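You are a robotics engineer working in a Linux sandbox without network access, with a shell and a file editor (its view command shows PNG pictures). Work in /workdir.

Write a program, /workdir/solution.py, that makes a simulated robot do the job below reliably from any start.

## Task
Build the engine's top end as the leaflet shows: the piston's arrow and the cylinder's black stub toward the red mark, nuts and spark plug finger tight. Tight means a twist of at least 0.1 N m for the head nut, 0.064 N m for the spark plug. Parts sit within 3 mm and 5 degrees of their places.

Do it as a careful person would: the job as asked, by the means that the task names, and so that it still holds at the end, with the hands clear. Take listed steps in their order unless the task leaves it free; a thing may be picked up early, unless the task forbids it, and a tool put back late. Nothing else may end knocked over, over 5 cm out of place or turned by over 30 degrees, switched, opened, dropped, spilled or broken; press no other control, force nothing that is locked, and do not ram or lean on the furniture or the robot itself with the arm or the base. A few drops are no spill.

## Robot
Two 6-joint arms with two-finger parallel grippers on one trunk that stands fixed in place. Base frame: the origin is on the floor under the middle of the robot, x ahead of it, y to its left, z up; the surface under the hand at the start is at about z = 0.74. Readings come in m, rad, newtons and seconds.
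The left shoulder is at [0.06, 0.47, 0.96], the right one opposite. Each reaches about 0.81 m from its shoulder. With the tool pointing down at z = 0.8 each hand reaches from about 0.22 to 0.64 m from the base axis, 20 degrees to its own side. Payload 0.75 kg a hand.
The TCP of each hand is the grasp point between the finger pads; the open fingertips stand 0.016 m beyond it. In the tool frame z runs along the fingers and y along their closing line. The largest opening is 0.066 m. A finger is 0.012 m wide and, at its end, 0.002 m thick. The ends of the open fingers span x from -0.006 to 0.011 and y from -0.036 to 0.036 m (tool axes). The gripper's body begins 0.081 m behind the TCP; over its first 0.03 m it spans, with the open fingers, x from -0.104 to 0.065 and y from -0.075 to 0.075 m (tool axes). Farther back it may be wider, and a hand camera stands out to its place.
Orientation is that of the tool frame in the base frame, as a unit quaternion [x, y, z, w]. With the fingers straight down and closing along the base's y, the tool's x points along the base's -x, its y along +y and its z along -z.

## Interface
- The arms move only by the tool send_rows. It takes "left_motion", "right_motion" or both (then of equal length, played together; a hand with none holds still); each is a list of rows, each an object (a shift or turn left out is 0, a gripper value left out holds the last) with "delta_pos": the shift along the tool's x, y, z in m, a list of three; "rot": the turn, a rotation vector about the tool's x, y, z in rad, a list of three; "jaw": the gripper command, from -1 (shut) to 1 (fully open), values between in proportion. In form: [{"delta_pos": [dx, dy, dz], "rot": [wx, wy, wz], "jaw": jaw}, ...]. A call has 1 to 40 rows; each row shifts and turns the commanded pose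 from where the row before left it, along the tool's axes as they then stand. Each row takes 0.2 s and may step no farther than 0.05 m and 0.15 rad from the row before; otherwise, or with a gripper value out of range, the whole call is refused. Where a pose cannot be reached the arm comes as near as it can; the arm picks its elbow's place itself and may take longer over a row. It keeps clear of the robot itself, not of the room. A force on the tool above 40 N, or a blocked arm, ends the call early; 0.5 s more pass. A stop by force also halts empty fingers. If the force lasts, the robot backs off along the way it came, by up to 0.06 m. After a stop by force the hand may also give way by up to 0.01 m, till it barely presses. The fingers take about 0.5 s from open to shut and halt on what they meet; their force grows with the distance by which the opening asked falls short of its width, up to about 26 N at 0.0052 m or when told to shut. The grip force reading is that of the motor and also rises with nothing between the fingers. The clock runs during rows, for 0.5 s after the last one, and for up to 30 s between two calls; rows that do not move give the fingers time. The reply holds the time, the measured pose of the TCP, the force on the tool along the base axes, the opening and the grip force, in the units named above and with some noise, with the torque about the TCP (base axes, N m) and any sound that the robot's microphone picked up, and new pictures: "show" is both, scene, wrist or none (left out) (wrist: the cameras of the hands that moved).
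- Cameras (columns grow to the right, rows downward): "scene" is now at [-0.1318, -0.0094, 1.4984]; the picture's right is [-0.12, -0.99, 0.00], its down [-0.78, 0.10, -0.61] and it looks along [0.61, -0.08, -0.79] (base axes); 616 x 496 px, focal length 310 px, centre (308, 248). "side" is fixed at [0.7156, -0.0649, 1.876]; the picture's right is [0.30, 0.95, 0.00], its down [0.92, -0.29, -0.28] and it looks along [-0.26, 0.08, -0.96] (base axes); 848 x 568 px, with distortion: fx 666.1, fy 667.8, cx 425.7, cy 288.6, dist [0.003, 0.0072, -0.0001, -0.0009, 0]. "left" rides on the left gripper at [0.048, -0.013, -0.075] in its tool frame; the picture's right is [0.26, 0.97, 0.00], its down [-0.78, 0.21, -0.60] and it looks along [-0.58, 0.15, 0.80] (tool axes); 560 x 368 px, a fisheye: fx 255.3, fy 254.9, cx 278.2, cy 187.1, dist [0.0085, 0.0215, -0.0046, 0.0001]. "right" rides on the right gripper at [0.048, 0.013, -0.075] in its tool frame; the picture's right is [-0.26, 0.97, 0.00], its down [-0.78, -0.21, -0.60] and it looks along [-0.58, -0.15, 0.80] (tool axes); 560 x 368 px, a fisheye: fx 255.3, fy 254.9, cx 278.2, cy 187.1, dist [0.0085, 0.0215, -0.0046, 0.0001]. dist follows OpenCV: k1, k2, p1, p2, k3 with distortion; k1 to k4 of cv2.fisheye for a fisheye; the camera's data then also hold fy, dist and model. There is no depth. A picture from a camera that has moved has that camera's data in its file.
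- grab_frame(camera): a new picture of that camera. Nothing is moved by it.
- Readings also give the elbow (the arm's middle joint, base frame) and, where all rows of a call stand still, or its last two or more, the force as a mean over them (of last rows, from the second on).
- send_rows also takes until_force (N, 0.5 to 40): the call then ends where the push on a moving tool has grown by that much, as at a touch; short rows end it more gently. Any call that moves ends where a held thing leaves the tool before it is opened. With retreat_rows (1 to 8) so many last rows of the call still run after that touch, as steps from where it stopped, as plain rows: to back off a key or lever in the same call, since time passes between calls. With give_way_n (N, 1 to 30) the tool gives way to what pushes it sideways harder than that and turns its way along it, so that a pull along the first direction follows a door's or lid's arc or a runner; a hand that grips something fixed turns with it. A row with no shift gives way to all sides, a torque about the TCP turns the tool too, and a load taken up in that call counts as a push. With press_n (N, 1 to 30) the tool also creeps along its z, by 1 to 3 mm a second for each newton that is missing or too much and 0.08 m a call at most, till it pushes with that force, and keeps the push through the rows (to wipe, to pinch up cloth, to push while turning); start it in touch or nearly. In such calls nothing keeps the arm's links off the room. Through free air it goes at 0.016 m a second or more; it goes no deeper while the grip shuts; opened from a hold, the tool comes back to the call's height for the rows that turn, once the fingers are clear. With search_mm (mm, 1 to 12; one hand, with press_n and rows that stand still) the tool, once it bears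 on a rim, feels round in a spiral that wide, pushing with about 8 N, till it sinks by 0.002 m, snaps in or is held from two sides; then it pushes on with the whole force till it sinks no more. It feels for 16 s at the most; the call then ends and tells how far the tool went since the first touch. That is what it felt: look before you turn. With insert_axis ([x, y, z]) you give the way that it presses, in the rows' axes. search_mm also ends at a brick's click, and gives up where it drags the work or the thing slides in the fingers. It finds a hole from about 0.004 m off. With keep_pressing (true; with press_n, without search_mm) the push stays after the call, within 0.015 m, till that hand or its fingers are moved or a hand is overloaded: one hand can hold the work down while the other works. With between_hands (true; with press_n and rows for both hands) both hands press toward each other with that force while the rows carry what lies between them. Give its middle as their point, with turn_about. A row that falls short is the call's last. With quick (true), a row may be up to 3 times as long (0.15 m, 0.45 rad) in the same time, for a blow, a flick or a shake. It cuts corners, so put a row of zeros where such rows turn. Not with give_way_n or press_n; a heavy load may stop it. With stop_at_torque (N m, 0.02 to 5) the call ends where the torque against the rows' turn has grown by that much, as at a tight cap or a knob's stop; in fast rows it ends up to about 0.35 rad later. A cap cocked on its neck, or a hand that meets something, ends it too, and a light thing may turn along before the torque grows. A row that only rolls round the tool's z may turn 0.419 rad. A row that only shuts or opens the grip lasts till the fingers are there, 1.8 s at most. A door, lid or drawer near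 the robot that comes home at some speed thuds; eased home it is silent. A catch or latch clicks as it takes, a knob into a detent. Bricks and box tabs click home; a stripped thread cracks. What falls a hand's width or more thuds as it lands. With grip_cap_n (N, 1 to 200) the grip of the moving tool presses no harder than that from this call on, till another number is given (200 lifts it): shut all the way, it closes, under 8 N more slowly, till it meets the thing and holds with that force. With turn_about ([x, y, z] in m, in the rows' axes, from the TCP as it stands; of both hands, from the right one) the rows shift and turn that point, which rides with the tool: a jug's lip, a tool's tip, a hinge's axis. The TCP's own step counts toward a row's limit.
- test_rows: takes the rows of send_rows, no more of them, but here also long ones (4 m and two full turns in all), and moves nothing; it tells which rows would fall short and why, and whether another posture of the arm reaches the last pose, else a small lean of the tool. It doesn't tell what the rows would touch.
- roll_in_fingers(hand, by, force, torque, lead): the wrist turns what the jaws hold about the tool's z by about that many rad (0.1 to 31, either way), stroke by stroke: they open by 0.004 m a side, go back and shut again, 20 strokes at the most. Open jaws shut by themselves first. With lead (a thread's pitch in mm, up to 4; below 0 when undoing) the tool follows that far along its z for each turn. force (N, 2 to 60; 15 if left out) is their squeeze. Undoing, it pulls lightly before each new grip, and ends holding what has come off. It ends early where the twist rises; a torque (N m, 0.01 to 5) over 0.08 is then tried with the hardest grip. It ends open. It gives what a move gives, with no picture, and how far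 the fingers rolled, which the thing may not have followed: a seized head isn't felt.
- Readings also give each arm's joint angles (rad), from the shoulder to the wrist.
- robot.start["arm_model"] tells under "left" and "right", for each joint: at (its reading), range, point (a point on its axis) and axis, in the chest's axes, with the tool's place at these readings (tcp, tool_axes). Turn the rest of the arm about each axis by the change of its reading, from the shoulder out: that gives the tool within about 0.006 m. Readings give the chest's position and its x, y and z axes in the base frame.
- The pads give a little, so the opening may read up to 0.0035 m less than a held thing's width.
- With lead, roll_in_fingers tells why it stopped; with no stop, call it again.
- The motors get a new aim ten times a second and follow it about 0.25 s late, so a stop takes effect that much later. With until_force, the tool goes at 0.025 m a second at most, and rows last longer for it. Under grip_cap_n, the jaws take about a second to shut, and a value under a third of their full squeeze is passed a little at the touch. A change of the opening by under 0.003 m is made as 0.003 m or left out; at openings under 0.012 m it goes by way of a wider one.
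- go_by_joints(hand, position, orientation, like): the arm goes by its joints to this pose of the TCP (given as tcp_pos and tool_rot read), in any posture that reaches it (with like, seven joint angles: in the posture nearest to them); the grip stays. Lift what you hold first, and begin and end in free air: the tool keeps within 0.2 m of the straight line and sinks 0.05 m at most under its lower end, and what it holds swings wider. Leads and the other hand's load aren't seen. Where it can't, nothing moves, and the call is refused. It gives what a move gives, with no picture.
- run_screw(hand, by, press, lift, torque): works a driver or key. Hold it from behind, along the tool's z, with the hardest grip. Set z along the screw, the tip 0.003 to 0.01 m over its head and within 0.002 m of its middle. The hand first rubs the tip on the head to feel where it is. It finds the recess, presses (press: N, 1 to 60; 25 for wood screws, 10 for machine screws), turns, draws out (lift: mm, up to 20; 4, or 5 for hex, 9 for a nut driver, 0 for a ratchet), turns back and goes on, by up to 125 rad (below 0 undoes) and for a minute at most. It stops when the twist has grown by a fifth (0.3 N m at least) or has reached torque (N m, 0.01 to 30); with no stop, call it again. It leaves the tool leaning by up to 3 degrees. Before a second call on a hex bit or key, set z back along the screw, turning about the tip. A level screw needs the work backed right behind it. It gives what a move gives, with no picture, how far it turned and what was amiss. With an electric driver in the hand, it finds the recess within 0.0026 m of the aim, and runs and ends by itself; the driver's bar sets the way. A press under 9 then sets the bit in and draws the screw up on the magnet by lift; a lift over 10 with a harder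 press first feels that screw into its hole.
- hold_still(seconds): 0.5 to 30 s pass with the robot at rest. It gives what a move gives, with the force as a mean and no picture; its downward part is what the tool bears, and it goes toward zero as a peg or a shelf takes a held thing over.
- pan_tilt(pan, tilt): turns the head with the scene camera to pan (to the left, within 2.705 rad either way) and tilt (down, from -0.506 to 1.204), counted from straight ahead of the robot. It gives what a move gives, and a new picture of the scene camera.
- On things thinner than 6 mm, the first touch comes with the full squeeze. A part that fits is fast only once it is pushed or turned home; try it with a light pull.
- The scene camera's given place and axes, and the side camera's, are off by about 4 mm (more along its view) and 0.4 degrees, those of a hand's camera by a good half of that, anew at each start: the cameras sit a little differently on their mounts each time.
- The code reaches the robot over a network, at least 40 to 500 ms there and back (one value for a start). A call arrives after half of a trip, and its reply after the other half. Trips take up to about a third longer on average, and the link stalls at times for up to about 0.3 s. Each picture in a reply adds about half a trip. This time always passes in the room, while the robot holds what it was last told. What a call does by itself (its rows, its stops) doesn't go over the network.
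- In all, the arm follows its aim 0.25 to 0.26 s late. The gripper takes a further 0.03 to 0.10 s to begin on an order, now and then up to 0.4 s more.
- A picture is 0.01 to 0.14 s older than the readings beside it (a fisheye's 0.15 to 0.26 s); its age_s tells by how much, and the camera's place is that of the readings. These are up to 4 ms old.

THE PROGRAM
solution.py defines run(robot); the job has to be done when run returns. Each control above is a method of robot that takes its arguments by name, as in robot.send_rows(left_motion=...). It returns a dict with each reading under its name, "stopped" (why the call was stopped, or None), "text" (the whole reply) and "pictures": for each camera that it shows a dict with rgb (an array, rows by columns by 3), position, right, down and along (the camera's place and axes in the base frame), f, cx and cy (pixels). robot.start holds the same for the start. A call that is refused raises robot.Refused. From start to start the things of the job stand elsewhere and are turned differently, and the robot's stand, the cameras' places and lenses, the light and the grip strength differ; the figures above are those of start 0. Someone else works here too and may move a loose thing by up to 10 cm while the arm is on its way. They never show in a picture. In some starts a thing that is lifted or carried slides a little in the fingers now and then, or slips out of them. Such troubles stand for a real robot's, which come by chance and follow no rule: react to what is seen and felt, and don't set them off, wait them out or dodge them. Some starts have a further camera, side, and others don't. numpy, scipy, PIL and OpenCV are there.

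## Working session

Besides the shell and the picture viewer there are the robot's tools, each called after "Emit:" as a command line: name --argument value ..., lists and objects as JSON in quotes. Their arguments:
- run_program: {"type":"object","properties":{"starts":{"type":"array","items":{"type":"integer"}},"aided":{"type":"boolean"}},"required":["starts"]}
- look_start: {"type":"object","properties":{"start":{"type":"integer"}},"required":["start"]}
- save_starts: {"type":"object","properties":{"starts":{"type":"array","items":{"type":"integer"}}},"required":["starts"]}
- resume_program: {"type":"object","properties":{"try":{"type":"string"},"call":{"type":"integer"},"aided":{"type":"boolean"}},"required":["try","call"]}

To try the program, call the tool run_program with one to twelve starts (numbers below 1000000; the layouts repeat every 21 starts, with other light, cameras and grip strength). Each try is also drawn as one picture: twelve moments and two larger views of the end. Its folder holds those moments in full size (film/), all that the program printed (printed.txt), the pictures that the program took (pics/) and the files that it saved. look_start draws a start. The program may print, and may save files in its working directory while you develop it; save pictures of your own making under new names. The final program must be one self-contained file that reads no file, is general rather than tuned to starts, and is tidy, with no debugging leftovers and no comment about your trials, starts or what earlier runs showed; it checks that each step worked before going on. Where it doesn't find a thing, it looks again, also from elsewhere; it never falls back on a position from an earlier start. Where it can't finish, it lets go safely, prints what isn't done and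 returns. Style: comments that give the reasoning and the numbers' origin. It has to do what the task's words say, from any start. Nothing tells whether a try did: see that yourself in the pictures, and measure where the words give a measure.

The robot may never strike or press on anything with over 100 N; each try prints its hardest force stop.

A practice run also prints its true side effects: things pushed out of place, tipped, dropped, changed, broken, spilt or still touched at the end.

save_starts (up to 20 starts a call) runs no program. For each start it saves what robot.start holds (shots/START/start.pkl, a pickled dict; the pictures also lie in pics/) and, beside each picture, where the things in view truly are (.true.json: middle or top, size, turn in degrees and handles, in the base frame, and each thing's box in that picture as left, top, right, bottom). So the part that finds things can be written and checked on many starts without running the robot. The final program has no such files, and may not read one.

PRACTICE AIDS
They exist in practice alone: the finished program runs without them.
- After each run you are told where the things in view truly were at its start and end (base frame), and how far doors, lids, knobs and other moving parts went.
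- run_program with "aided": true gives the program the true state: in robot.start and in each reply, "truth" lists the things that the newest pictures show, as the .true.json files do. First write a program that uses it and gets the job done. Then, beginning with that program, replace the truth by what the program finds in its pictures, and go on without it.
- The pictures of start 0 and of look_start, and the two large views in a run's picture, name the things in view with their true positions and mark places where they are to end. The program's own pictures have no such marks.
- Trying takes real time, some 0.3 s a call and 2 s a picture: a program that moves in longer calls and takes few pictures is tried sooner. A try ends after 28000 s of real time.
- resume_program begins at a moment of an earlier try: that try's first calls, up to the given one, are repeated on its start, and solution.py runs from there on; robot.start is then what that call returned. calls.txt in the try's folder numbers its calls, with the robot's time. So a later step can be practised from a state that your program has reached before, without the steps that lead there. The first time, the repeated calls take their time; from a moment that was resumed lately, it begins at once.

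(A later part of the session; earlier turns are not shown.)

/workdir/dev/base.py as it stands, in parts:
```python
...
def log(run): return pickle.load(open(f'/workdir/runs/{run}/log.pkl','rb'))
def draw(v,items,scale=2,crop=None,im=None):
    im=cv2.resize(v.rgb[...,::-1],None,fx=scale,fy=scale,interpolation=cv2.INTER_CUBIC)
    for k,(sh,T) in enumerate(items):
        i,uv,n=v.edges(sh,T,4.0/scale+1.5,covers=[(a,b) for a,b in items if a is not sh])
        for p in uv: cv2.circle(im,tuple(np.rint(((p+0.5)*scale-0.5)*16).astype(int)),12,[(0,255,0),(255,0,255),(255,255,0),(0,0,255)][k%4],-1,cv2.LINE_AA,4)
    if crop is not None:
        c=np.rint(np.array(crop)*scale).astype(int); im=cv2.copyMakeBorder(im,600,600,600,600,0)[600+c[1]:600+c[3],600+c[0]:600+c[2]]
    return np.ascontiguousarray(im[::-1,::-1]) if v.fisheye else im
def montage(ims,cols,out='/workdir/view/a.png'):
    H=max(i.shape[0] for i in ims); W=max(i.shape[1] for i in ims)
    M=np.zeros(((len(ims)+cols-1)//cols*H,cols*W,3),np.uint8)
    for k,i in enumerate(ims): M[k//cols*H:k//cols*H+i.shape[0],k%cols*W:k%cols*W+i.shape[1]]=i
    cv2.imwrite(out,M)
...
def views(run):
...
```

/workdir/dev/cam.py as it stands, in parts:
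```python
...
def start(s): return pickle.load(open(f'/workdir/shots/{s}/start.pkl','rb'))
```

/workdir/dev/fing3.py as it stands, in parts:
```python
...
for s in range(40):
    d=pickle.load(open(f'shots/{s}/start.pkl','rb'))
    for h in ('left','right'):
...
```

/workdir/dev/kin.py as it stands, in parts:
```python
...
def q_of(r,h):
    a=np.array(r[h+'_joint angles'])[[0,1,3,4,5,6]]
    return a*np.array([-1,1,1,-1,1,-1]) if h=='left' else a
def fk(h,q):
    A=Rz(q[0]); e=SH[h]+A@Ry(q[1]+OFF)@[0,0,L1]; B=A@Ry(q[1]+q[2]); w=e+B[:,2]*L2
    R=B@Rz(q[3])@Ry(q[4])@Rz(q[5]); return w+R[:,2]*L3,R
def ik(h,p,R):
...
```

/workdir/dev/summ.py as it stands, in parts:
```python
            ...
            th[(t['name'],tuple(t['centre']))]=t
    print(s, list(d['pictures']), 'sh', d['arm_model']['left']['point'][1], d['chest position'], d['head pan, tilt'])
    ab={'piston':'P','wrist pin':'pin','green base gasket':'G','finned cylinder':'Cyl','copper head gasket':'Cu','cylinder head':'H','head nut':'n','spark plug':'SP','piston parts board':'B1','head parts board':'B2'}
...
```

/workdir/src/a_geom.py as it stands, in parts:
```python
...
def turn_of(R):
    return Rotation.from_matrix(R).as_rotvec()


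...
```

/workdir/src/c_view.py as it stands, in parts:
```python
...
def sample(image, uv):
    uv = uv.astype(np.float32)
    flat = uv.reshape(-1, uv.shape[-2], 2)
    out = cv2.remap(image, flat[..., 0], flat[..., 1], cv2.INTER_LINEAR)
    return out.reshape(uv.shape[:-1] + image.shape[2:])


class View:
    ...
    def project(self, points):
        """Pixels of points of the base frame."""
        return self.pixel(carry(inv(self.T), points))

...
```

View /workdir/view/a.png

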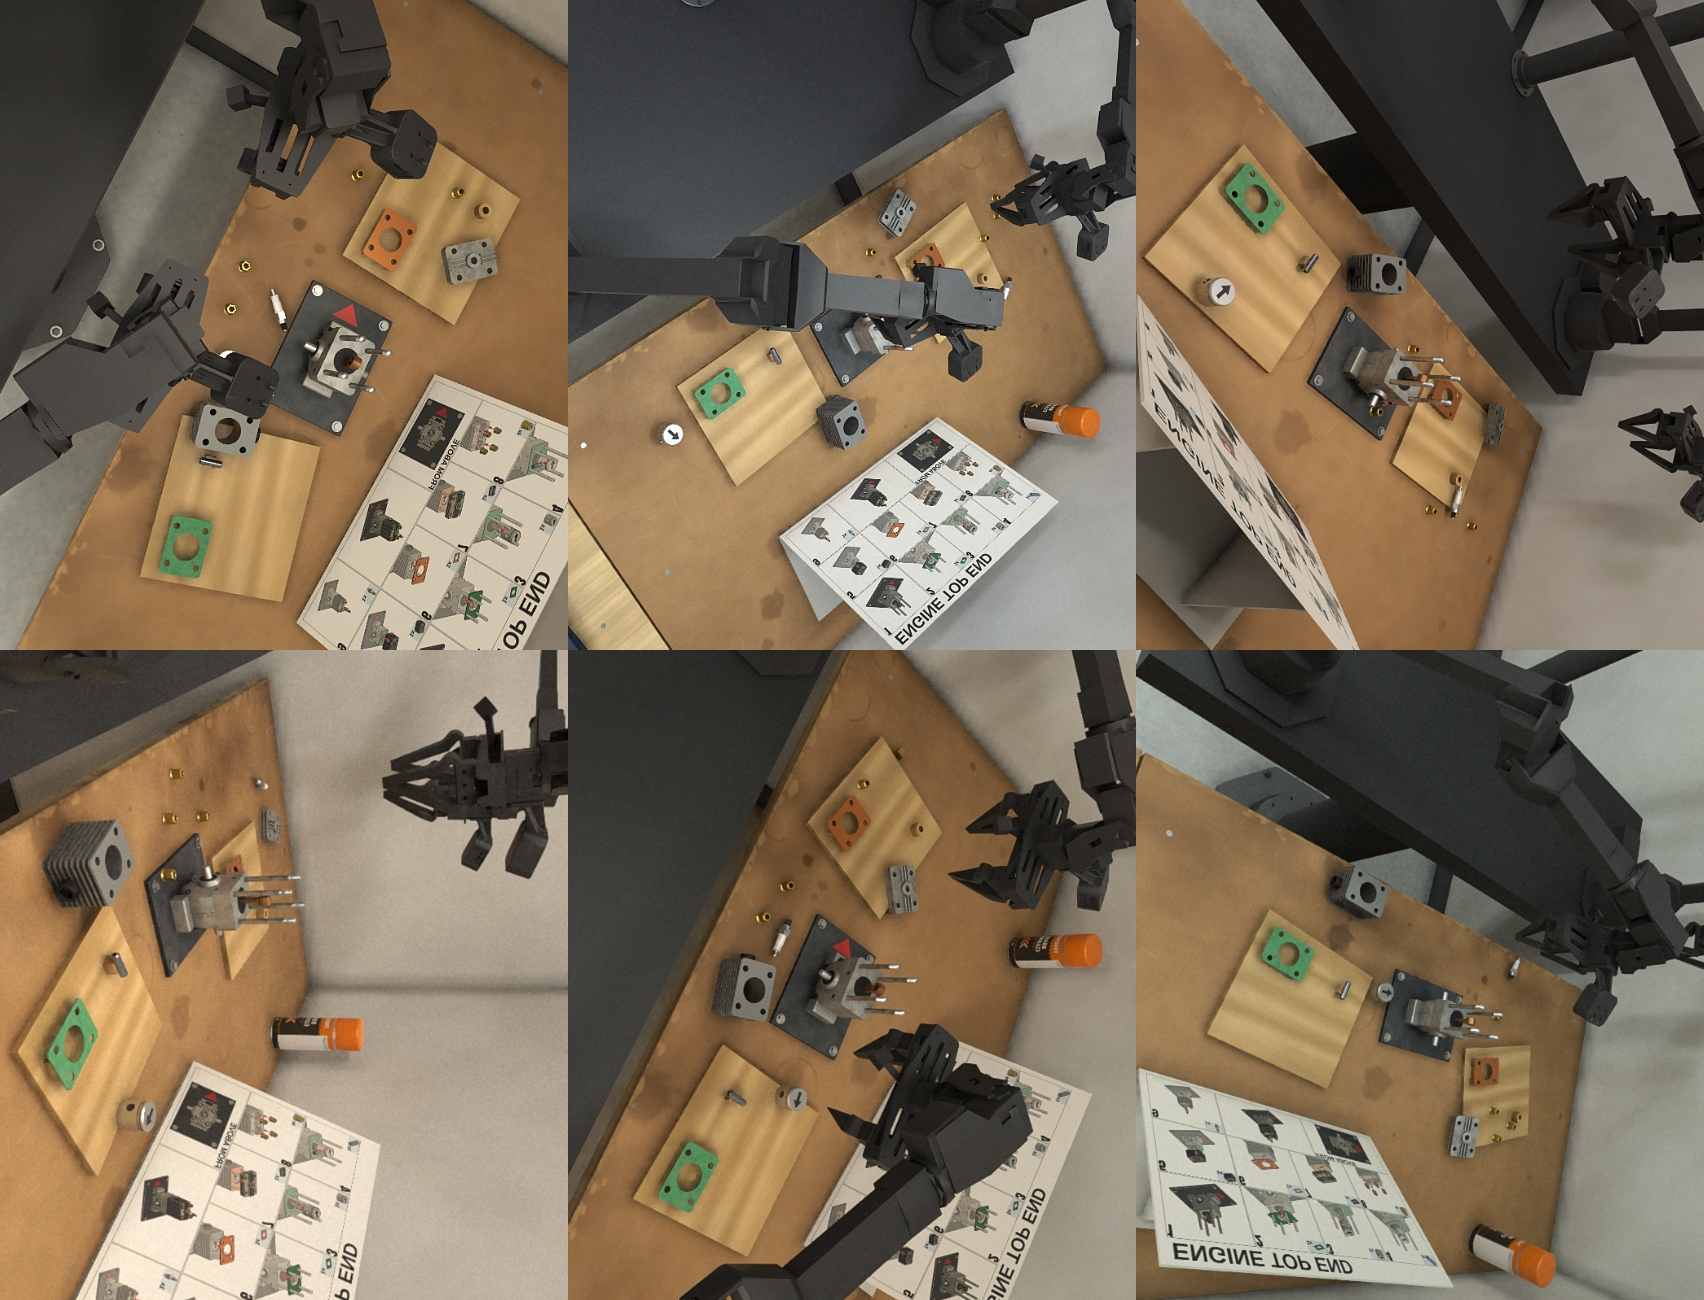

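```bash
cd /workdir; cat dev/tau.py; python dev/tau.py 2>&1 | tail -30; python dev/kinerr.py | tail -16
```

```text
exec(open('/workdir/dev/base.py').read())
sys.path.insert(0,'dev'); import kin
def jac(h,q):
    p,R=kin.fk(h,q); J=[]
    for j in range(6):
        p1,R1=kin.fk(h,q+1e-6*np.eye(6)[j]); J.append(np.r_[p1-p,turn_of(R1@R.T)]*1e6)
    return np.array(J).T
for run in ('004_start0','004_start8','004_start2'):
    L=log(run); h='right'; E=[];Tq=[]
    for n,k,r,c in L[2:84]:
        q=kin.q_of(r,h); E.append(wrap(kin.ik(h,*c[h])-q)); Tq.append(jac(h,q).T@np.r_[r[h+'_contact_force'],r[h+'_ft_torque']])
    E=np.array(E); Tq=np.array(Tq)
    for j in range(6):
        a,b=np.polyfit(E[:,j],Tq[:,j],1); print(run,j,'kp %.1f off %.2f res mrad %.1f  range e'%(a,b,np.std(Tq[:,j]-a*E[:,j]-b)/abs(a)*1e3),np.round(np.percentile(E[:,j],[5,50,95])*1e3),'tau',np.round(np.percentile(Tq[:,j],[5,50,95]),2))
L=log('004_start0'); p0=None
for n,k,r,c in L[3:24]:
    q=kin.q_of(r,h); print(np.round((np.array(r[h+'_tcp_pos'])-kin.fk(h,q)[0])*1e3,1),np.round(wrap(kin.ik(h,*c[h])-q)*1e3),np.round(jac(h,q).T@np.r_[r[h+'_contact_force'],r[h+'_ft_torque']],2))
004_start8 3 kp -30.0 off 0.16 res mrad 6.2  range e [-1.  5. 11.] tau [-0.31  0.02  0.33]
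004_start8 4 kp -63.4 off -0.13 res mrad 28.9  range e [-12.  -2.   6.] tau [-3.5   0.12  3.73]
004_start8 5 kp -5.2 off -0.01 res mrad 6.2  range e [-8. -2.  5.] tau [-0.05  0.    0.06]
004_start2 0 kp -73.1 off 0.21 res mrad 3.5  range e [-3.  2.  7.] tau [-0.52  0.07  0.6 ]
004_start2 1 kp -90.7 off -0.24 res mrad 17.4  range e [-32.  -5.  12.] tau [-2.62  0.5   3.72]
004_start2 2 kp -336.4 off 0.64 res mrad 6.0  range e [-9.  1. 10.] tau [-4.81  0.01  4.85]
004_start2 3 kp -36.4 off -0.21 res mrad 4.8  range e [-12.  -6.  -0.] tau [-0.33  0.05  0.32]
004_start2 4 kp -146.4 off -0.49 res mrad 11.8  range e [-12.  -4.   6.] tau [-3.3   0.11  3.39]
004_start2 5 kp -4.3 off 0.01 res mrad 8.0  range e [-2.  4. 10.] tau [-0.06 -0.    0.06]
[ 0.1 -0.  -0. ] [ 3. 12. -2.  1.  2.  1.] [-0.41 -1.35  0.24 -0.25  0.96 -0.02]
[ 0.3  0.3 -0.2] [3. 8. 3. 1. 0. 6.] [-0.09 -0.51  1.03 -0.15  0.73 -0.04]
[-0.1  0.  -0.6] [ 3. 10.  5.  0.  5.  4.] [ 0.17 -1.6  -1.63  0.02 -0.78 -0.03]
[ 0.2 -0.3 -0. ] [-1. 11.  3.  5.  6. -2.] [ 0.22 -2.15 -1.84  0.04 -0.61 -0.02]
[-0.2 -0.2  0.1] [ 2. 11.  2. -1.  8. -1.] [-0.49 -2.14 -1.74 -0.26 -0.55 -0.03]
[ 0.3  0.1 -0.3] [ 2. 12.  4.  2.  2.  6.] [-0.07 -1.68 -0.76 -0.11 -0.03 -0.05]
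[-0.5  0.2 -0.6] [ 4. 14.  0.  0.  7.  5.] [-0.07 -1.84 -1.84 -0.06 -0.65 -0.02]
[ 0.5 -0.   0.3] [ 3. 12.  3.  1.  4.  1.] [ 0.28 -1.52 -0.8   0.01 -0.18 -0.04]
[-0.2 -0.1  0.6] [-0.  3.  0. -5. -9. -2.] [0.29 1.26 3.62 0.01 2.3  0.04]
[0.1 0.3 0.2] [ -0.  -2.  -5.  -6. -10.   2.] [0.21 1.59 3.81 0.07 2.44 0.03]
[-0.2  0.2  0.4] [ -3.  -7.  -3.  -6. -13.  -8.] [0.34 1.62 3.16 0.17 1.97 0.03]
[ 0.  -0.3  0.4] [ -4. -12.  -8.  -4.  -2.  -4.] [ 0.23  0.66 -1.45  0.28 -1.13  0.06]
[-0.1 -0.   0.2] [ -1. -17.  -6.  -7. -11.  -0.] [0.25 2.44 2.56 0.16 1.02 0.04]
[-0.5  0.2  0.3] [ -2. -22.   0.  -4. -15.  -8.] [0.59 2.24 2.14 0.33 0.77 0.02]
[0.2 0.  0.3] [ -0. -27.  -4.  -9. -11.  -0.] [ 0.04  2.49  0.81  0.11 -0.36  0.02]
[-0.2 -0.3 -0.1] [ -0. -26.  -3.  -7.  -9.   2.] [ 0.44  2.64  0.58  0.33 -0.65  0.04]
[ 0.4 -0.  -0.3] [ -0. -26.  -5.  -7.  -9.  -3.] [ 0.52  2.58  0.91  0.34 -0.31  0.05]
[ 0.5 -0.2  0.1] [ -0. -28.  -5.  -8. -10.  -1.] [0.62 2.86 1.57 0.41 0.11 0.05]
[ 0.1  0.  -0. ] [ -1. -24.  -8.  -4.  -1.  -2.] [ 0.24  1.65 -1.08  0.2  -1.37  0.04]
[ 0.6 -0.4  0.2] [ -1. -29.  -1.  -7. -11.   2.] [ 0.14  2.63  1.01  0.2  -0.38 -0.01]
[ 0.   0.1 -0.6] [  1. -30.   0. -10. -12.   2.] [0.33 3.25 1.74 0.28 0.09 0.03]
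off+cam [0.49  0.593 1.007 0.153 0.157 0.203] [1.623 2.508 3.286 0.453 0.448 0.659]
004_start0 [ 1.  -1.  -2.1 -2.2 -1.4  0.2] [-0.4 -1.1 -0.1] [-0.05 -0.05 -0.05] [-0.   2.3  8.7 -0.6 -5.4 -0. ] [ 0. -0. -0.  0. -0. -0.]
004_start0 [-1.6 -0.2 -1.9  4.5 -1.7  2.1] [ 0.5 -0.7  3.3] [0.02 0.47 0.37] [0.  1.  7.7 4.9 2.2 0. ] [0. 0. 0. 0. 0. 0.]
004_start8 [-0.1 -0.5 -0.4  1.2 -0.4  1. ] [ 0.5  1.9 -1.1] [0.08 0.11 0.07] [0.  0.9 1.8 6.2 4.2 0. ] [ 0.  0. -0. -0. -0. -0.]
004_start8 [ 0.8 -0.8  1.  -0.8  0.2 -0.1] [-1.   2.2  0.8] [0.01 0.02 0.04] [-0.   1.1 -0.9 -4.8 -0.8  0. ] [0. 0. 0. 0. 0. 0.]
004_start2 [-0.3 -0.1 -0.7  1.3 -0.6  4.9] [ 0.  -0.7 -0.3] [ 0.03 -0.14 -0.04] [ 0.   0.   2.2  4.1  1.3 -0. ] [-0. -0.  0.  0. -0.  0.]
004_start2 [ 0.2 -0.5 -0.3  0.1  0.4  1.9] [1.7 0.5 0.3] [-0.36  0.01 -0.  ] [ 0.   0.6  2.6 -2.4  0.2  0. ] [0. 0. 0. 0. 0. 0.]
off+cam+grav [0.364 0.504 0.77  0.163 0.129 0.227] [1.188 2.584 2.638 0.497 0.423 0.666]
off+cam+grav+back [0.31  0.475 0.745 0.149 0.117 0.17 ] [0.822 2.135 2.457 0.383 0.412 0.68 ]
004_start0 [ 1.  -1.  -2.  -2.2 -1.4  0.2] [-0.4 -1.1 -0.1] [-0.05 -0.04 -0.05] [ 0.   2.3  9.  -6.3 -0.3 -0. ] [-0.  -0.7 -1.4  1.9 -1.3  0. ]
004_start0 [-1.6 -0.2 -1.7  4.5 -1.7  2.1] [ 0.4 -0.6  3.3] [-0.01  0.48  0.37] [ 0.   1.1  7.2  4.7 -0.4  0. ] [ 0.  -0.1 -1.2  0.4  1.1  0. ]
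004_start8 [-0.1 -0.5 -0.4  1.2 -0.4  1. ] [ 0.5  1.9 -1.1] [0.07 0.11 0.07] [-0.   0.9  1.9  6.8  4.8 -0. ] [ 0.  -0.4 -0.3 -0.2 -0.2 -0. ]
004_start8 [ 0.8 -0.8  0.9 -0.8  0.3 -0.1] [-1.   2.   0.8] [0.05 0.04 0.05] [-0.   1.1 -0.9 -2.7 -1.3 -0. ] [-0.  -0.5  0.7 -1.5 -1.7  0. ]
004_start2 [-0.3 -0.1 -0.6  1.3 -0.6  4.9] [ 0.1 -0.6 -0.2] [-0.05 -0.1  -0.01] [-0.  -0.   2.3  0.5  1.1  0. ] [-0.  -0.1 -0.5  3.   0.7 -0. ]
004_start2 [ 0.2 -0.5 -0.2  0.1  0.3  1.8] [1.6 0.4 0.3] [-0.34  0.02  0.01] [ 0.   0.6  1.9 -0.7 -1.2  0. ] [ 0.  -0.3 -0.2 -1.2  1.   0. ]
off+cam+grav+sgn [0.353 0.505 0.757 0.167 0.13  0.225] [1.177 2.574 2.663 0.525 0.403 0.664]
```

```bash
cd /workdir; python - <<'E'
exec(open('/workdir/dev/base.py').read())
sys.path.insert(0,'dev'); import kin
for run in ('005_start13',):
    L=log(run); r=L[5][2]; print(r['text']); print({k:v for k,v in L[0][2]['pictures']['right'].items() if k!='rgb'})
    vs=views(run)[12:19]
    montage([draw(v,[],1.3) for v in vs[:6]],2)
for s in range(21):
    th={}
    for f in glob.glob(f'shots/{s}/pics/*.true.json'):
        d=json.load(open(f)); d=d if isinstance(d,list) else d.get('things',d.get('truth'))
        for t in d: th[t['name']]=t
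    o=[]
    for b,ns in (('piston parts board',('green base gasket','wrist pin')),('head parts board',('copper head gasket',))):
        if b not in th: continue
        B=th[b]
        for n in ns:
            if n in th: o.append((np.round(rz(-B['yaw']*DEG)@(np.array(th[n]['centre'])-B['centre'])*1e3),th[n]['yaw']-B['yaw']))
    if s<5: print(s,B['size'],o)
E
```

```text
t: 8.0
left_tcp_pos: [0.3304, 0.2486, 0.9965]
left_tool_rot: [0.002, 1.0, -0.001, -0.007]
left_contact_force: [12.2, -10.2, 3.1]
left_mean force: [12.73, -9.89, 3.94]
left_ft_torque: [0.18, 0.38, 0.0]
left_grip_width: 0.05
left_gripper_force: 0.0
left_joint angles: [0.681, -0.003, 0.0, 1.791, 0.01, 1.367, 0.675]
left_elbow: [0.1052, 0.4331, 1.2598]
right_tcp_pos: [0.3306, -0.299, 0.9978]
right_tool_rot: [-0.002, 1.0, -0.003, -0.006]
right_contact_force: [9.8, 6.7, 2.6]
right_mean force: [9.78, 7.43, 2.44]
right_ft_torque: [-0.23, 0.21, -0.02]
right_grip_width: 0.0659
right_gripper_force: 0.0
right_joint angles: [0.562, -0.096, 0.0, 1.89, 0.002, 1.361, 0.557]
right_elbow: [0.0861, -0.4539, 1.264]
left joints allow a turn about the tool's z of: [3.665, -2.269]
chest position: [0.0001, 0.0, 0.96]
chest axes: [[1.0, 0.0, 0.0], [0.0, 1.0, 0.0], [0.0, 0.0, 1.0]]
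head pan, tilt: [-0.164, 0.956]
{'position': array([ 0.295, -0.228,  1.167]), 'right': array([ 0.258,  0.966, -0.009]), 'down': array([ 0.78 , -0.203,  0.592]), 'along': array([ 0.57 , -0.16 , -0.806]), 'f': 255.3, 'cx': 278.2, 'cy': 187.1, 'fy': 254.9, 'dist': array([ 0.009,  0.021, -0.005,  0.   ]), 'model': 'fisheye', 'age_s': 0.225}
0 [0.23, 0.21, 0.026] [(array([-60., -55.,  11.]), 0.0), (array([ 60., -52.,  14.]), 0.0), (array([-59., -55.,  10.]), 0.0)]
1 [0.23, 0.21, 0.026] [(array([-59., -55.,  11.]), 0.0), (array([ 60., -53.,  14.]), 0.0), (array([-59., -55.,  10.]), 0.0)]
2 [0.23, 0.21, 0.024] [(array([-60., -56.,  11.]), 0.0), (array([ 60., -52.,  14.]), 0.0)]
3 [0.23, 0.21, 0.026] [(array([-60., -54.,  11.]), 0.0), (array([ 60., -52.,  14.]), 0.0), (array([-61., -55.,  10.]), 0.0)]
4 [0.23, 0.21, 0.026] [(array([-60., -55.,  11.]), 0.0), (array([ 60., -52.,  14.]), 0.0), (array([-59., -55.,  10.]), 0.0)]
```

View /workdir/view/a.png

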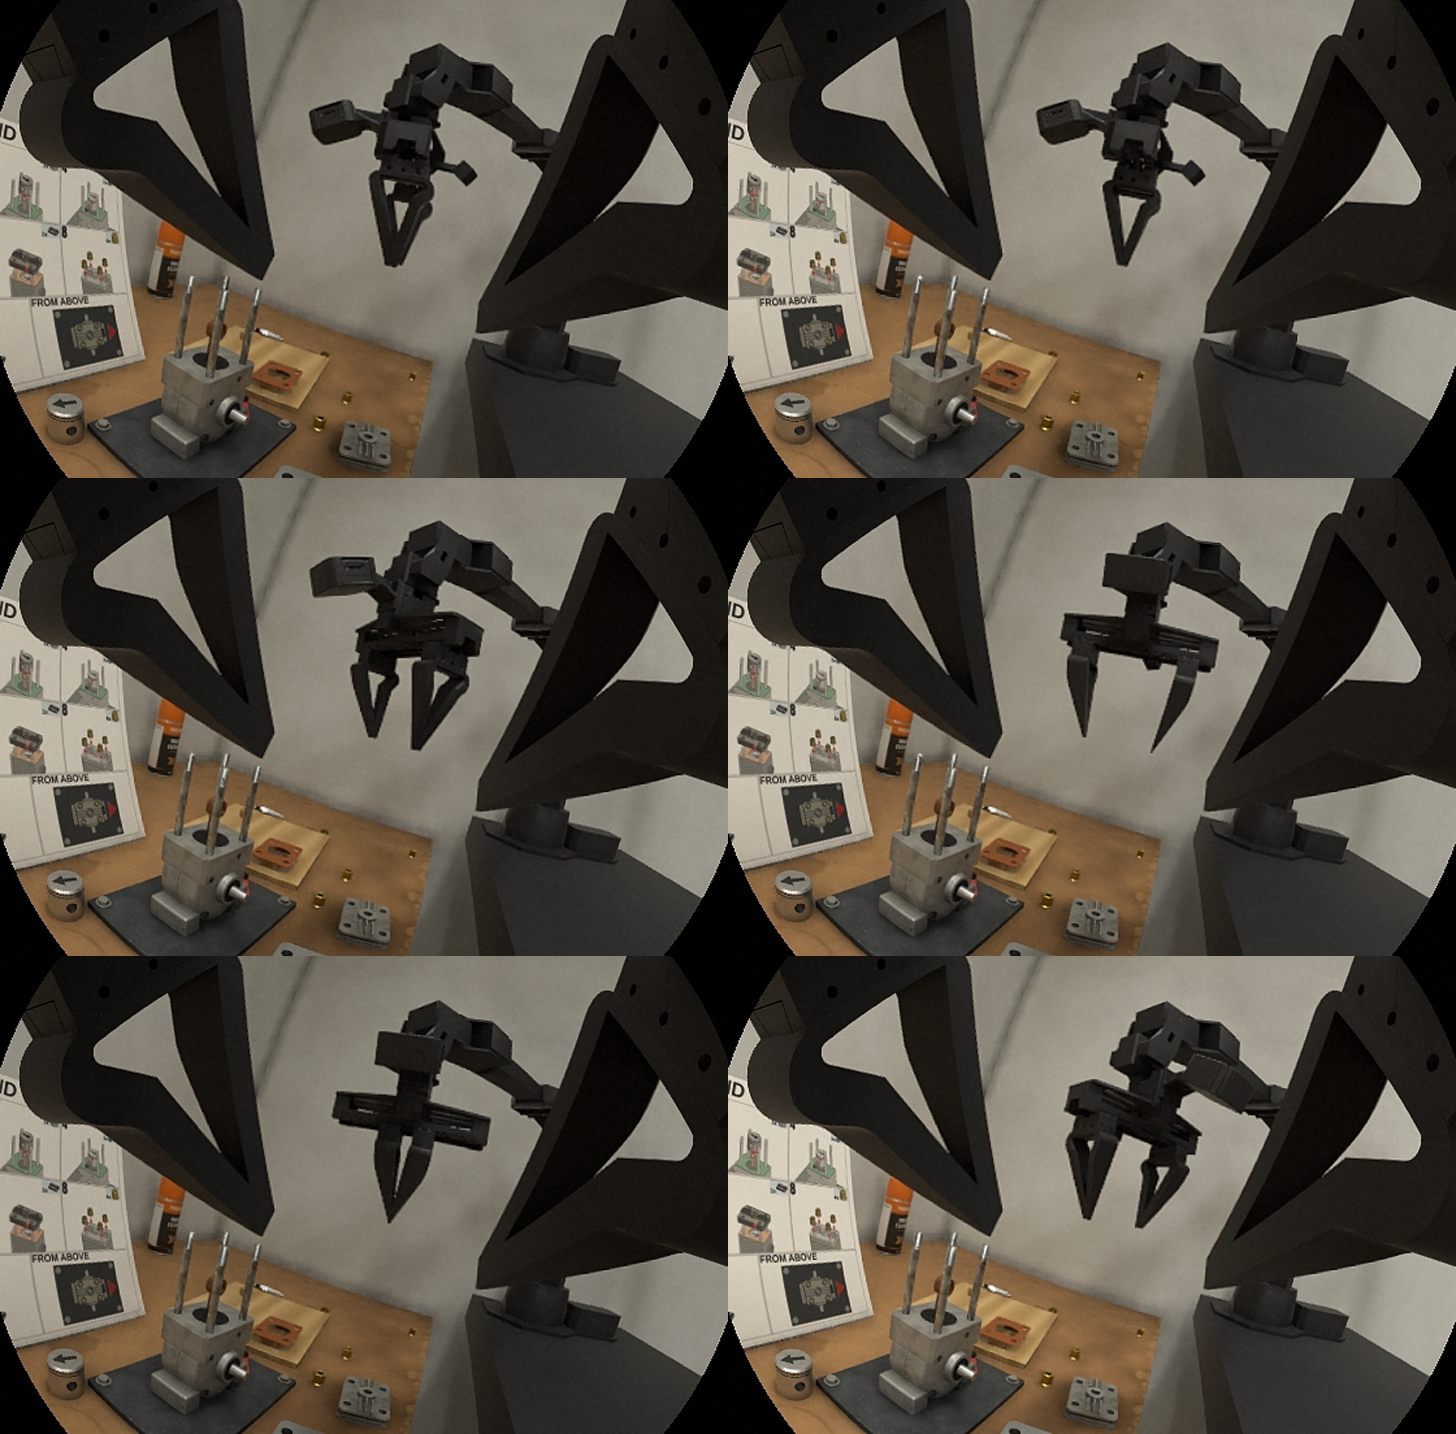

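```bash
cd /workdir; cat > dev/tau2.py <<'E'
exec(open('/workdir/dev/base.py').read())
sys.path.insert(0,'dev'); import kin
def jac(h,q):
    p,R=kin.fk(h,q); J=[]
    for j in range(6):
        p1,R1=kin.fk(h,q+1e-6*np.eye(6)[j]); J.append(np.r_[p1-p,turn_of(R1@R.T)]*1e6)
    return np.array(J).T
L=log('004_start0'); h='right'; q0=None
np.set_printoptions(formatter={'float':lambda x:'%5.1f'%x})
for n,k,r,c in L[2:30]:
    q=kin.q_of(r,h); qs=kin.ik(h,np.array(r[h+'_tcp_pos']),Rotation.from_quat(r[h+'_tool_rot']).as_matrix()); qc=kin.ik(h,*c[h])
    q0=qc if q0 is None else q0; J=jac(h,q)
    print((qc-q0)*1e3,(qs-q0)*1e3,(q-qs)*1e3,(J[:3,:3].T@r[h+'_contact_force'])*10,(J[3:,3:].T@r[h+'_ft_torque'])*100)
E
python dev/tau2.py
```

```text
[  0.0   0.0   0.0   0.0   0.0   0.0] [  3.5  -9.3   8.2  -2.8  10.6   3.8] [ -1.0  -0.7   0.5   2.8   0.0  -1.3] [  0.3   4.3  38.9] [  3.2  50.4   3.0]
[  5.0   5.0   5.0  10.0  10.0  10.0] [  2.9  -7.2   7.1   7.7   6.8  10.3] [ -0.4   0.2  -0.4   1.3   0.8  -0.8] [ -4.3 -14.3   1.5] [ -6.3   8.4  -1.9]
[ 10.0  10.0  10.0  20.0  20.0  20.0] [  7.6   3.6   5.1  19.2  19.6  14.1] [ -0.1  -1.5   1.6  -0.2   0.1   0.4] [ -1.2  -0.5  14.9] [ -8.2 -46.7  -3.7]
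[ 15.0  15.0  15.0  30.0  30.0  30.0] [ 12.9   6.0  10.2  29.3  24.4  28.5] [ -0.4  -0.9  -0.5   0.7   0.2  -2.0] [  1.5 -11.4 -11.7] [ -7.0 -46.5  -3.1]
[ 20.0  20.0  20.0  40.0  40.0  40.0] [ 20.8   9.1  16.7  34.9  33.6  43.9] [  0.7  -0.0   0.0   0.1   0.1  -1.4] [  2.1 -17.2 -14.1] [ -8.4 -43.0  -2.0]
[ 25.0  25.0  25.0  50.0  50.0  50.0] [ 24.3  11.4  26.0  49.1  38.8  52.1] [ -0.8   2.6  -3.3   1.9   2.9  -0.6] [ -5.0 -16.8 -12.8] [ -8.1 -45.8  -2.7]
[ 30.0  30.0  30.0  60.0  60.0  60.0] [ 28.7  18.9  25.4  56.9  56.6  56.1] [ -0.2  -0.9   0.3   1.1   1.0  -1.6] [ -1.0 -12.2  -3.0] [ -7.9 -46.2  -4.9]
[ 35.0  35.0  35.0  70.0  70.0  70.0] [ 33.1  21.8  35.7  68.8  62.6  67.4] [ -1.6  -0.8  -1.0   1.2   0.1  -1.9] [ -0.8 -15.4 -15.5] [ -9.6 -29.5  -1.9]
[ 40.0  40.0  40.0  80.0  80.0  80.0] [ 37.9  28.9  34.4  76.6  76.6  79.8] [ -0.4  -0.8   2.3   2.4  -1.0  -0.3] [  2.6 -10.1  -2.9] [-13.3 -51.0  -4.2]
[ 35.0  35.0  35.0  70.0  70.0  70.0] [ 36.0  30.1  35.5  74.1  78.7  72.1] [ -0.5   1.9  -0.8   0.9  -0.1   0.4] [  3.1  10.0  33.7] [  0.4  25.4   3.9]
[ 30.0  30.0  30.0  60.0  60.0  60.0] [ 30.6  31.5  34.8  66.7  68.2  58.9] [ -0.1   0.6  -0.1  -0.7   1.4  -0.4] [  2.2  11.1  33.3] [  8.9  47.9   2.9]
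[ 25.0  25.0  25.0  50.0  50.0  50.0] [ 29.0  31.5  27.2  56.4  63.4  58.3] [ -0.5   0.5   0.5  -0.4  -0.7   0.2] [  3.5  11.1  26.5] [  9.1  51.5   2.8]
[ 20.0  20.0  20.0  40.0  40.0  40.0] [ 24.3  31.4  27.5  43.4  42.6  46.2] [  0.2   0.7   0.2   0.6  -0.9  -1.7] [  2.8   1.9 -19.2] [ 10.8  46.6   6.0]
[ 15.0  15.0  15.0  30.0  30.0  30.0] [ 17.0  30.0  23.0  36.4  38.2  31.5] [ -0.5   2.0  -2.3   0.6   2.5  -1.0] [  2.8  19.9  21.2] [  8.3  44.4   3.9]
[ 10.0  10.0  10.0  20.0  20.0  20.0] [ 13.7  30.3  11.4  23.7  33.9  29.5] [ -1.2   1.8  -1.7   0.3   0.8  -1.0] [  6.1  18.5  17.5] [  8.7  38.9   2.3]
[  5.0   5.0   5.0  10.0  10.0  10.0] [  5.8  31.0   9.2  17.8  19.3  12.1] [ -0.3   1.1  -0.5   1.2   1.4  -1.6] [  0.6  20.4   3.6] [  9.0  44.7   2.3]
[  0.0  -0.0   0.0  -0.0   0.0  -0.0] [  0.0  26.6   2.4   7.2  10.6  -0.6] [  0.4  -0.5   0.3  -0.2  -2.0  -0.9] [  4.8  22.5   1.8] [ 12.6  39.6   3.8]
[ -5.0  -5.0  -5.0 -10.0 -10.0 -10.0] [ -3.9  22.0  -0.7  -5.7  -2.1  -3.3] [ -0.6  -0.9   0.4   2.7   0.7  -3.2] [  5.7  21.4   4.7] [  8.3  44.0   4.7]
[-10.0 -10.0 -10.0 -20.0 -20.0 -20.0] [-10.6  18.0  -5.5 -11.7 -11.5 -17.4] [  1.1   0.0   0.2  -0.3   1.1  -1.1] [  6.8  23.8  11.0] [  9.7  47.9   5.4]
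[-15.0 -15.0 -15.0 -30.0 -30.0 -30.0] [-13.1   9.5  -7.9 -27.2 -29.0 -28.3] [ -0.4  -0.5   0.6   1.2  -0.3   0.8] [  2.9  11.8 -15.6] [  8.8  47.2   4.0]
[-20.0 -20.0 -20.0 -40.0 -40.0 -40.0] [-19.7   9.5 -20.4 -33.3 -29.3 -40.5] [  1.2  -0.4   1.1   0.3  -0.1  -1.0] [  1.3  23.9   7.8] [ 11.9  23.3  -1.3]
[-25.0 -25.0 -25.0 -50.0 -50.0 -50.0] [-24.9   5.0 -23.1 -41.1 -41.1 -52.9] [ -0.6   0.1  -2.2   1.1   2.7   1.4] [  3.7  27.5  12.5] [  8.4  49.5   2.5]
[-30.0 -30.0 -30.0 -60.0 -60.0 -60.0] [-28.5  -1.9 -28.3 -54.1 -51.7 -53.2] [ -1.0  -0.0  -2.0   2.1   1.3  -2.3] [  1.1  24.3  11.5] [ 14.3  44.3   5.8]
[-35.0 -35.0 -35.0 -70.0 -70.0 -70.0] [-36.0  -3.2 -40.0 -62.8 -57.1 -68.2] [ -0.5   0.3  -0.3  -0.2   1.7  -1.3] [  0.3  15.6  -9.1] [  6.7  48.1   3.6]
[-40.0 -40.0 -40.0 -80.0 -80.0 -80.0] [-40.5  -9.5 -44.3 -72.3 -66.6 -81.8] [ -1.0  -0.4   2.0   0.3  -2.8   0.3] [  4.8  18.7  -2.2] [ 14.2  45.4   6.4]
[-35.0 -35.0 -35.0 -70.0 -70.0 -70.0] [-37.6 -11.1 -42.1 -72.3 -69.7 -76.8] [  0.1  -0.8  -0.2   0.3   0.4   0.3] [ -2.1  13.0 -13.7] [ -9.9 -42.4  -6.1]
[-30.0 -30.0 -30.0 -60.0 -60.0 -60.0] [-33.3 -13.0 -36.3 -60.5 -57.4 -61.9] [  0.8   1.1  -1.0  -0.5   2.0   1.4] [ -1.3  14.6   1.8] [ -6.8 -41.1  -7.2]
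[-25.0 -25.0 -25.0 -50.0 -50.0 -50.0] [-27.7 -12.9 -37.1 -51.5 -45.9 -55.4] [ -1.8   1.0  -0.2   0.5   0.5  -2.1] [ -1.8  -2.2 -20.3] [ -8.9 -45.5  -4.5]
```

```bash
cd /workdir; cat > dev/tau3.py <<'E'
exec(open('/workdir/dev/tau2.py').read().split("L=log")[0])
h='right'
np.set_printoptions(formatter={'float':lambda x:'%5.1f'%x})
L=log('005_start13')
k0=[i for i,e in enumerate(L) if e[1].get('right_motion')==[{}]][0]
q0=None
for n,k,r,c in L[k0-1:k0+27]:
    q=kin.q_of(r,h); p=np.array(r[h+'_tcp_pos']); R=Rotation.from_quat(r[h+'_tool_rot']).as_matrix(); qc=kin.ik(h,*c[h])
    q0=qc if q0 is None else q0; J=jac(h,q)
    print((qc-q0)*1e3,(q-q0)*1e3,(p-c[h][0])*1e3,turn_of(R@c[h][1].T)*1e3,(J[:3,:3].T@r[h+'_contact_force'])*10,(J[3:,3:].T@r[h+'_ft_torque'])*100,r['t'])
E
python dev/tau3.py
```

```text
[  0.0   0.0   0.0   0.0   0.0   0.0] [  0.5  26.1   2.7   2.0   1.6  -6.5] [ -0.4   0.5 -13.3] [-18.0  26.0   8.0] [  4.1  34.9  24.1] [  8.8 -38.8   3.7] 71.9
[  0.0   0.0   0.0   0.0   0.0   0.0] [  0.5  26.1   2.7   2.0   3.6  -2.5] [ -0.5   0.3 -12.3] [-18.0  24.0   4.0] [  2.3  23.2   4.6] [  6.6 -25.4  -5.3] 72.8
[  0.0   0.0   0.0   0.0   0.0   0.0] [  0.5  25.1   1.7   2.0   3.6  -2.5] [ -0.3   0.3 -12.0] [-18.0  24.0   4.0] [ -3.0  27.0   9.0] [  5.4 -20.6  -3.2] 73.7
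[  0.0   0.0   0.0   0.0   0.0   0.0] [  0.5  25.1   1.7   2.0   3.6  -2.5] [ -0.2   0.4 -11.9] [-18.0  22.0   4.0] [  3.8  27.4   6.4] [  5.5 -22.0  -4.2] 74.6
[  0.0   0.0   0.0   0.0   0.0   0.0] [  0.5  25.1   1.7  -0.0   3.6  -2.5] [ -0.1   0.3 -11.6] [-16.0  22.0   2.0] [  3.4  20.7   1.3] [  3.7 -23.0  -2.1] 75.5
[  0.0   0.0   0.0   0.0   0.0   0.0] [  0.5  25.1   1.7  -0.0   3.6  -2.5] [ -0.1   0.2 -11.2] [-16.0  22.0   2.0] [  3.4  25.6   4.5] [  4.2 -18.6  -5.1] 76.3
[  0.0   0.0   0.0   0.0   0.0   0.0] [  0.5  23.1  -0.3  -0.0   3.6  -2.5] [ -0.1   0.2 -10.9] [-16.0  20.0   2.0] [  3.5  17.4  -2.5] [  1.7 -15.4  -4.1] 77.2
[ -0.8 -21.8  -8.7   9.2 -12.0   2.8] [ -1.5   5.1  -7.3   9.0   0.6  -1.5] [ -0.9  -0.8 -13.0] [-26.8  30.5   4.4] [  2.4  31.5  18.9] [ -9.3  28.0  -2.8] 78.0
[  0.5  16.2  -7.4   7.7 -14.9   2.8] [ -1.5  12.1 -12.3   9.0  -5.4   0.5] [ -0.3  -1.0   3.8] [  0.2   0.3  -1.0] [ -4.8  15.1  48.1] [  5.1 -25.0   0.8] 79.0
[  1.9 -19.8  -2.1   6.3 -13.0   1.4] [  0.5   5.1  -9.3   9.0  -8.4   2.5] [  1.9   0.6  -9.3] [-12.0  18.2  -3.9] [ -4.5 -10.0 -57.4] [  8.7  37.0  -2.6] 79.9
[  1.9  16.2   0.7   4.8  -8.8  -1.6] [ -1.5   4.1  -5.3   7.0  -8.4  -2.5] [  1.3   0.1   7.0] [ 13.1 -15.4  -1.1] [  3.9 -23.9 -19.7] [ -3.3  -8.4   4.9] 80.9
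[  3.2  18.7   0.7   4.8  -4.5  -0.6] [ -1.5   7.1  -4.3   7.0  -8.4  -2.5] [  2.0   0.1   7.0] [ 15.2 -16.8  -3.4] [ -5.2 -19.1 -15.2] [  2.6 -31.0  -5.2] 81.8
[ 22.7 -34.4   8.0 -32.3  20.2   6.3] [ 17.5  -6.9  -0.3 -26.0  19.6   2.5] [  3.2   1.3  -9.9] [ -6.4  16.6  -2.7] [ -0.1   0.5 -46.5] [ 10.6 -36.5  -3.2] 82.7
[ 24.4 -33.3  10.6 -34.2  16.7   6.3] [ 19.5  -6.9  -0.3 -31.0  20.6   5.5] [  2.9   0.8  -8.2] [ -6.8  15.5  -2.7] [ -5.1  -2.0 -41.8] [ 11.4 -38.6  -4.0] 83.5
[ 24.4 -32.1  13.2 -32.1  12.3   3.7] [ 21.5  -8.9   1.7 -31.0  20.6   5.5] [  2.3   0.5  -7.3] [-10.7  16.5  -7.3] [ -0.3  -9.8 -50.5] [ 10.8  23.9  -6.9] 84.4
[ 22.9   3.6  14.2 -30.0   8.0   1.2] [ 21.5  -2.9   4.7 -28.0  15.6  -1.5] [  0.2  -0.3   5.9] [  5.4  -6.2  -0.4] [  2.3 -13.7  -1.2] [-10.7  17.2  -1.3] 85.3
[ 21.5 -32.4  12.8 -30.0   8.0   4.2] [ 21.5  -2.9   4.7 -28.0  13.6   2.5] [  1.2   1.3 -10.4] [-15.6  21.3   0.1] [  0.8   6.1 -26.2] [  5.3   5.6  -4.2] 86.2
[ -3.7  15.6  -6.1   1.3 -14.9  -3.6] [ -2.5  14.1 -14.3   2.0   0.6  -2.5] [ -1.0  -0.5   3.2] [ -2.2   3.6  -1.7] [  5.6  11.3  46.8] [ -8.0  36.0   1.1] 87.1
[ -3.7 -22.4   2.8  -0.9 -20.0  -3.6] [ -6.5  12.1 -16.3   3.0  -8.4  -4.5] [  3.0   2.1 -10.3] [-12.9  22.4  -3.9] [  3.8 -10.6 -58.5] [  4.8  37.8   6.2] 88.0
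[ -0.7 -28.3  13.3  -3.9 -18.0  -1.2] [ -6.5   4.1  -5.3   3.0 -10.4  -4.5] [  4.2   1.9  -9.0] [ -6.6  18.9  -4.8] [  2.2  -3.6 -54.4] [  2.9   9.0   0.1] 88.9
[  2.3 -28.3  15.0  -6.9 -14.4   1.2] [ -4.5   4.1  -2.3  -0.0 -10.4  -1.5] [  4.7   0.9  -9.2] [ -5.1  18.4  -5.7] [ -1.9  -0.8 -48.4] [  8.8 -33.0  -2.9] 89.8
[  3.7 -28.3  15.0  -6.9 -10.8   1.2] [ -2.5   2.1  -0.3  -0.0  -8.4   0.5] [  4.9   1.1  -8.9] [ -5.0  15.5  -7.2] [ -2.0  -4.1 -52.0] [ 11.5 -36.2  -1.9] 90.7
[-18.8 -43.3  20.0 -17.2   4.1  32.8] [-15.5 -13.9   4.7 -14.0   5.6  28.5] [  2.4   4.2  -8.5] [ -7.7  13.8   6.3] [  3.4   2.2 -41.1] [  8.8 -35.1  -3.5] 91.6
[-20.6 -43.3  28.3 -17.2  -1.1  32.8] [-18.5 -16.9  16.7 -16.0   5.6  30.5] [  1.4   2.5  -8.3] [ -9.7  17.4   1.9] [  4.3  -6.3 -49.0] [  4.2  12.8  -2.2] 92.5
[-20.6  -5.3  26.9 -14.9  -6.3  31.5] [-18.5 -15.9  20.7 -14.0  -1.4  30.5] [ -0.1   0.8   6.7] [  8.8 -11.5   0.8] [  2.7 -23.2 -15.1] [  2.6  39.1   3.4] 93.3
[-20.6  -3.9  22.4 -14.9  -6.3  30.2] [-18.5 -13.9  20.7 -14.0  -5.4  30.5] [ -0.7   0.5   4.8] [  6.9  -8.9  -0.6] [  5.3  -0.5  22.8] [  7.6  -5.2   4.1] 94.2
[-20.6  -3.9  17.8 -14.9  -2.8  28.9] [-18.5 -13.9  20.7 -14.0  -1.4  30.5] [ -1.4  -0.2   3.4] [  4.4  -6.1  -1.9] [  5.4  20.2  54.7] [  2.7 -36.1   5.5] 95.1
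[ 10.4  14.6  -2.3  -1.6 -14.4   5.5] [  5.5   7.1  -0.3  -3.0  -3.4   9.5] [ -0.8  -4.0   2.9] [ -6.1   2.7 -11.0] [ -2.3  10.1  48.5] [-11.1  36.3   2.9] 95.9
```

```bash
cd /workdir; df -h . | tail -1; du -sh runs/*; ls runs/005_start13 runs/005_start13/pics | head -20; python - <<'E'
exec(open('/workdir/dev/base.py').read())
d=pickle.load(open('shots/2/start.pkl','rb'))
am=d['arm_model']['right']; print(am if not isinstance(am,dict) else {k:(v if k!='joints' else [(j['range'],j['point']) for j in v]) for k,v in am.items()})
print([j['range'] for j in d['arm_model']['left']['joints']])
print(d['pictures']['right']['position'].tolist(),d['pictures']['right']['along'].tolist())
# platform edge: top views at two heights from scene + side
ims=[]
for s in (2,0):
  d=pickle.load(open(f'shots/{s}/start.pkl','rb'))
  for z in (0.74,0.833):
    v=View(d['pictures']['scene']); xs,ys=np.meshgrid(np.arange(1.05,-0.1,-0.003),np.arange(0.7,-0.8,-0.003),indexing='ij')
    im=sample(v.rgb,v.project(np.stack([xs,ys,xs*0+z],-1)))[...,::-1].copy()
    for x in np.arange(0,1.01,0.1): r=int((1.05-x)/0.003); im[r,::4]=(0,255,255); cv2.putText(im,'%.1f'%x,(0,r),0,0.4,(0,255,255))
    for y in np.arange(-0.7,0.7,0.1): c=int((0.7-y)/0.003); im[::6,c]=(0,255,255); cv2.putText(im,'%.1f'%y,(c-10,10),0,0.35,(0,255,255))
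    ims.append(cv2.resize(im,None,fx=1.4,fy=1.4))
montage(ims,2)
E
```

```text
/dev/vda        252G  1.9G   80G   3% /
29M	runs/003_start0
25M	runs/004_start0
20M	runs/004_start2
27M	runs/004_start8
63M	runs/005_start13
61M	runs/005_start16
runs/005_start13:
calls.txt
film
film.png
log.pkl
pics
printed.txt
solution.py

runs/005_start13/pics:
000_left.json
000_left.png
000_right.json
000_right.png
000_scene.json
000_scene.png
000_side.json
000_side.png
005_left.json
005_left.png
{'at': [0.86987, 0.09983, 0.0, 1.29503, 0.00035, 1.75842, 0.86917], 'range': [[-3.05433, 3.05433], [-1.81514, 1.22173], [0.0, 0.0], [0.03491, 3.10669], [-3.05433, 3.05433], [-1.8326, 2.19911], [-3.05433, 3.05433]], 'point': [[0.06, -0.47, -0.0481], [0.06, -0.47, 0.0], [0.06, -0.47, 0.0], [0.1175, -0.4018, 0.2926], [0.2445, -0.2514, 0.3275], [0.308, -0.1761, 0.345], [0.3072, -0.177, 0.2403]], 'axis': [[0.0, 0.0, 1.0], [-0.7643, 0.6449, 0.0], [0.0, 0.0, 0.0], [-0.7643, 0.6449, 0.0], [0.635, 0.7525, 0.1749], [-0.7643, 0.6449, 0.0004], [-0.0079, -0.0088, -0.9999]], 'slides': [False, False, False, False, False, False, False], 'tcp': [0.3065, -0.1779, 0.1453], 'tool_axes': [[-1.0, 0.0001, 0.0072], [0.0, 1.0, -0.0088], [-0.0072, -0.0088, -0.9999]]}Traceback (most recent call last):
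  File "<stdin>", line 4, in <module>
KeyError: 'joints'
```

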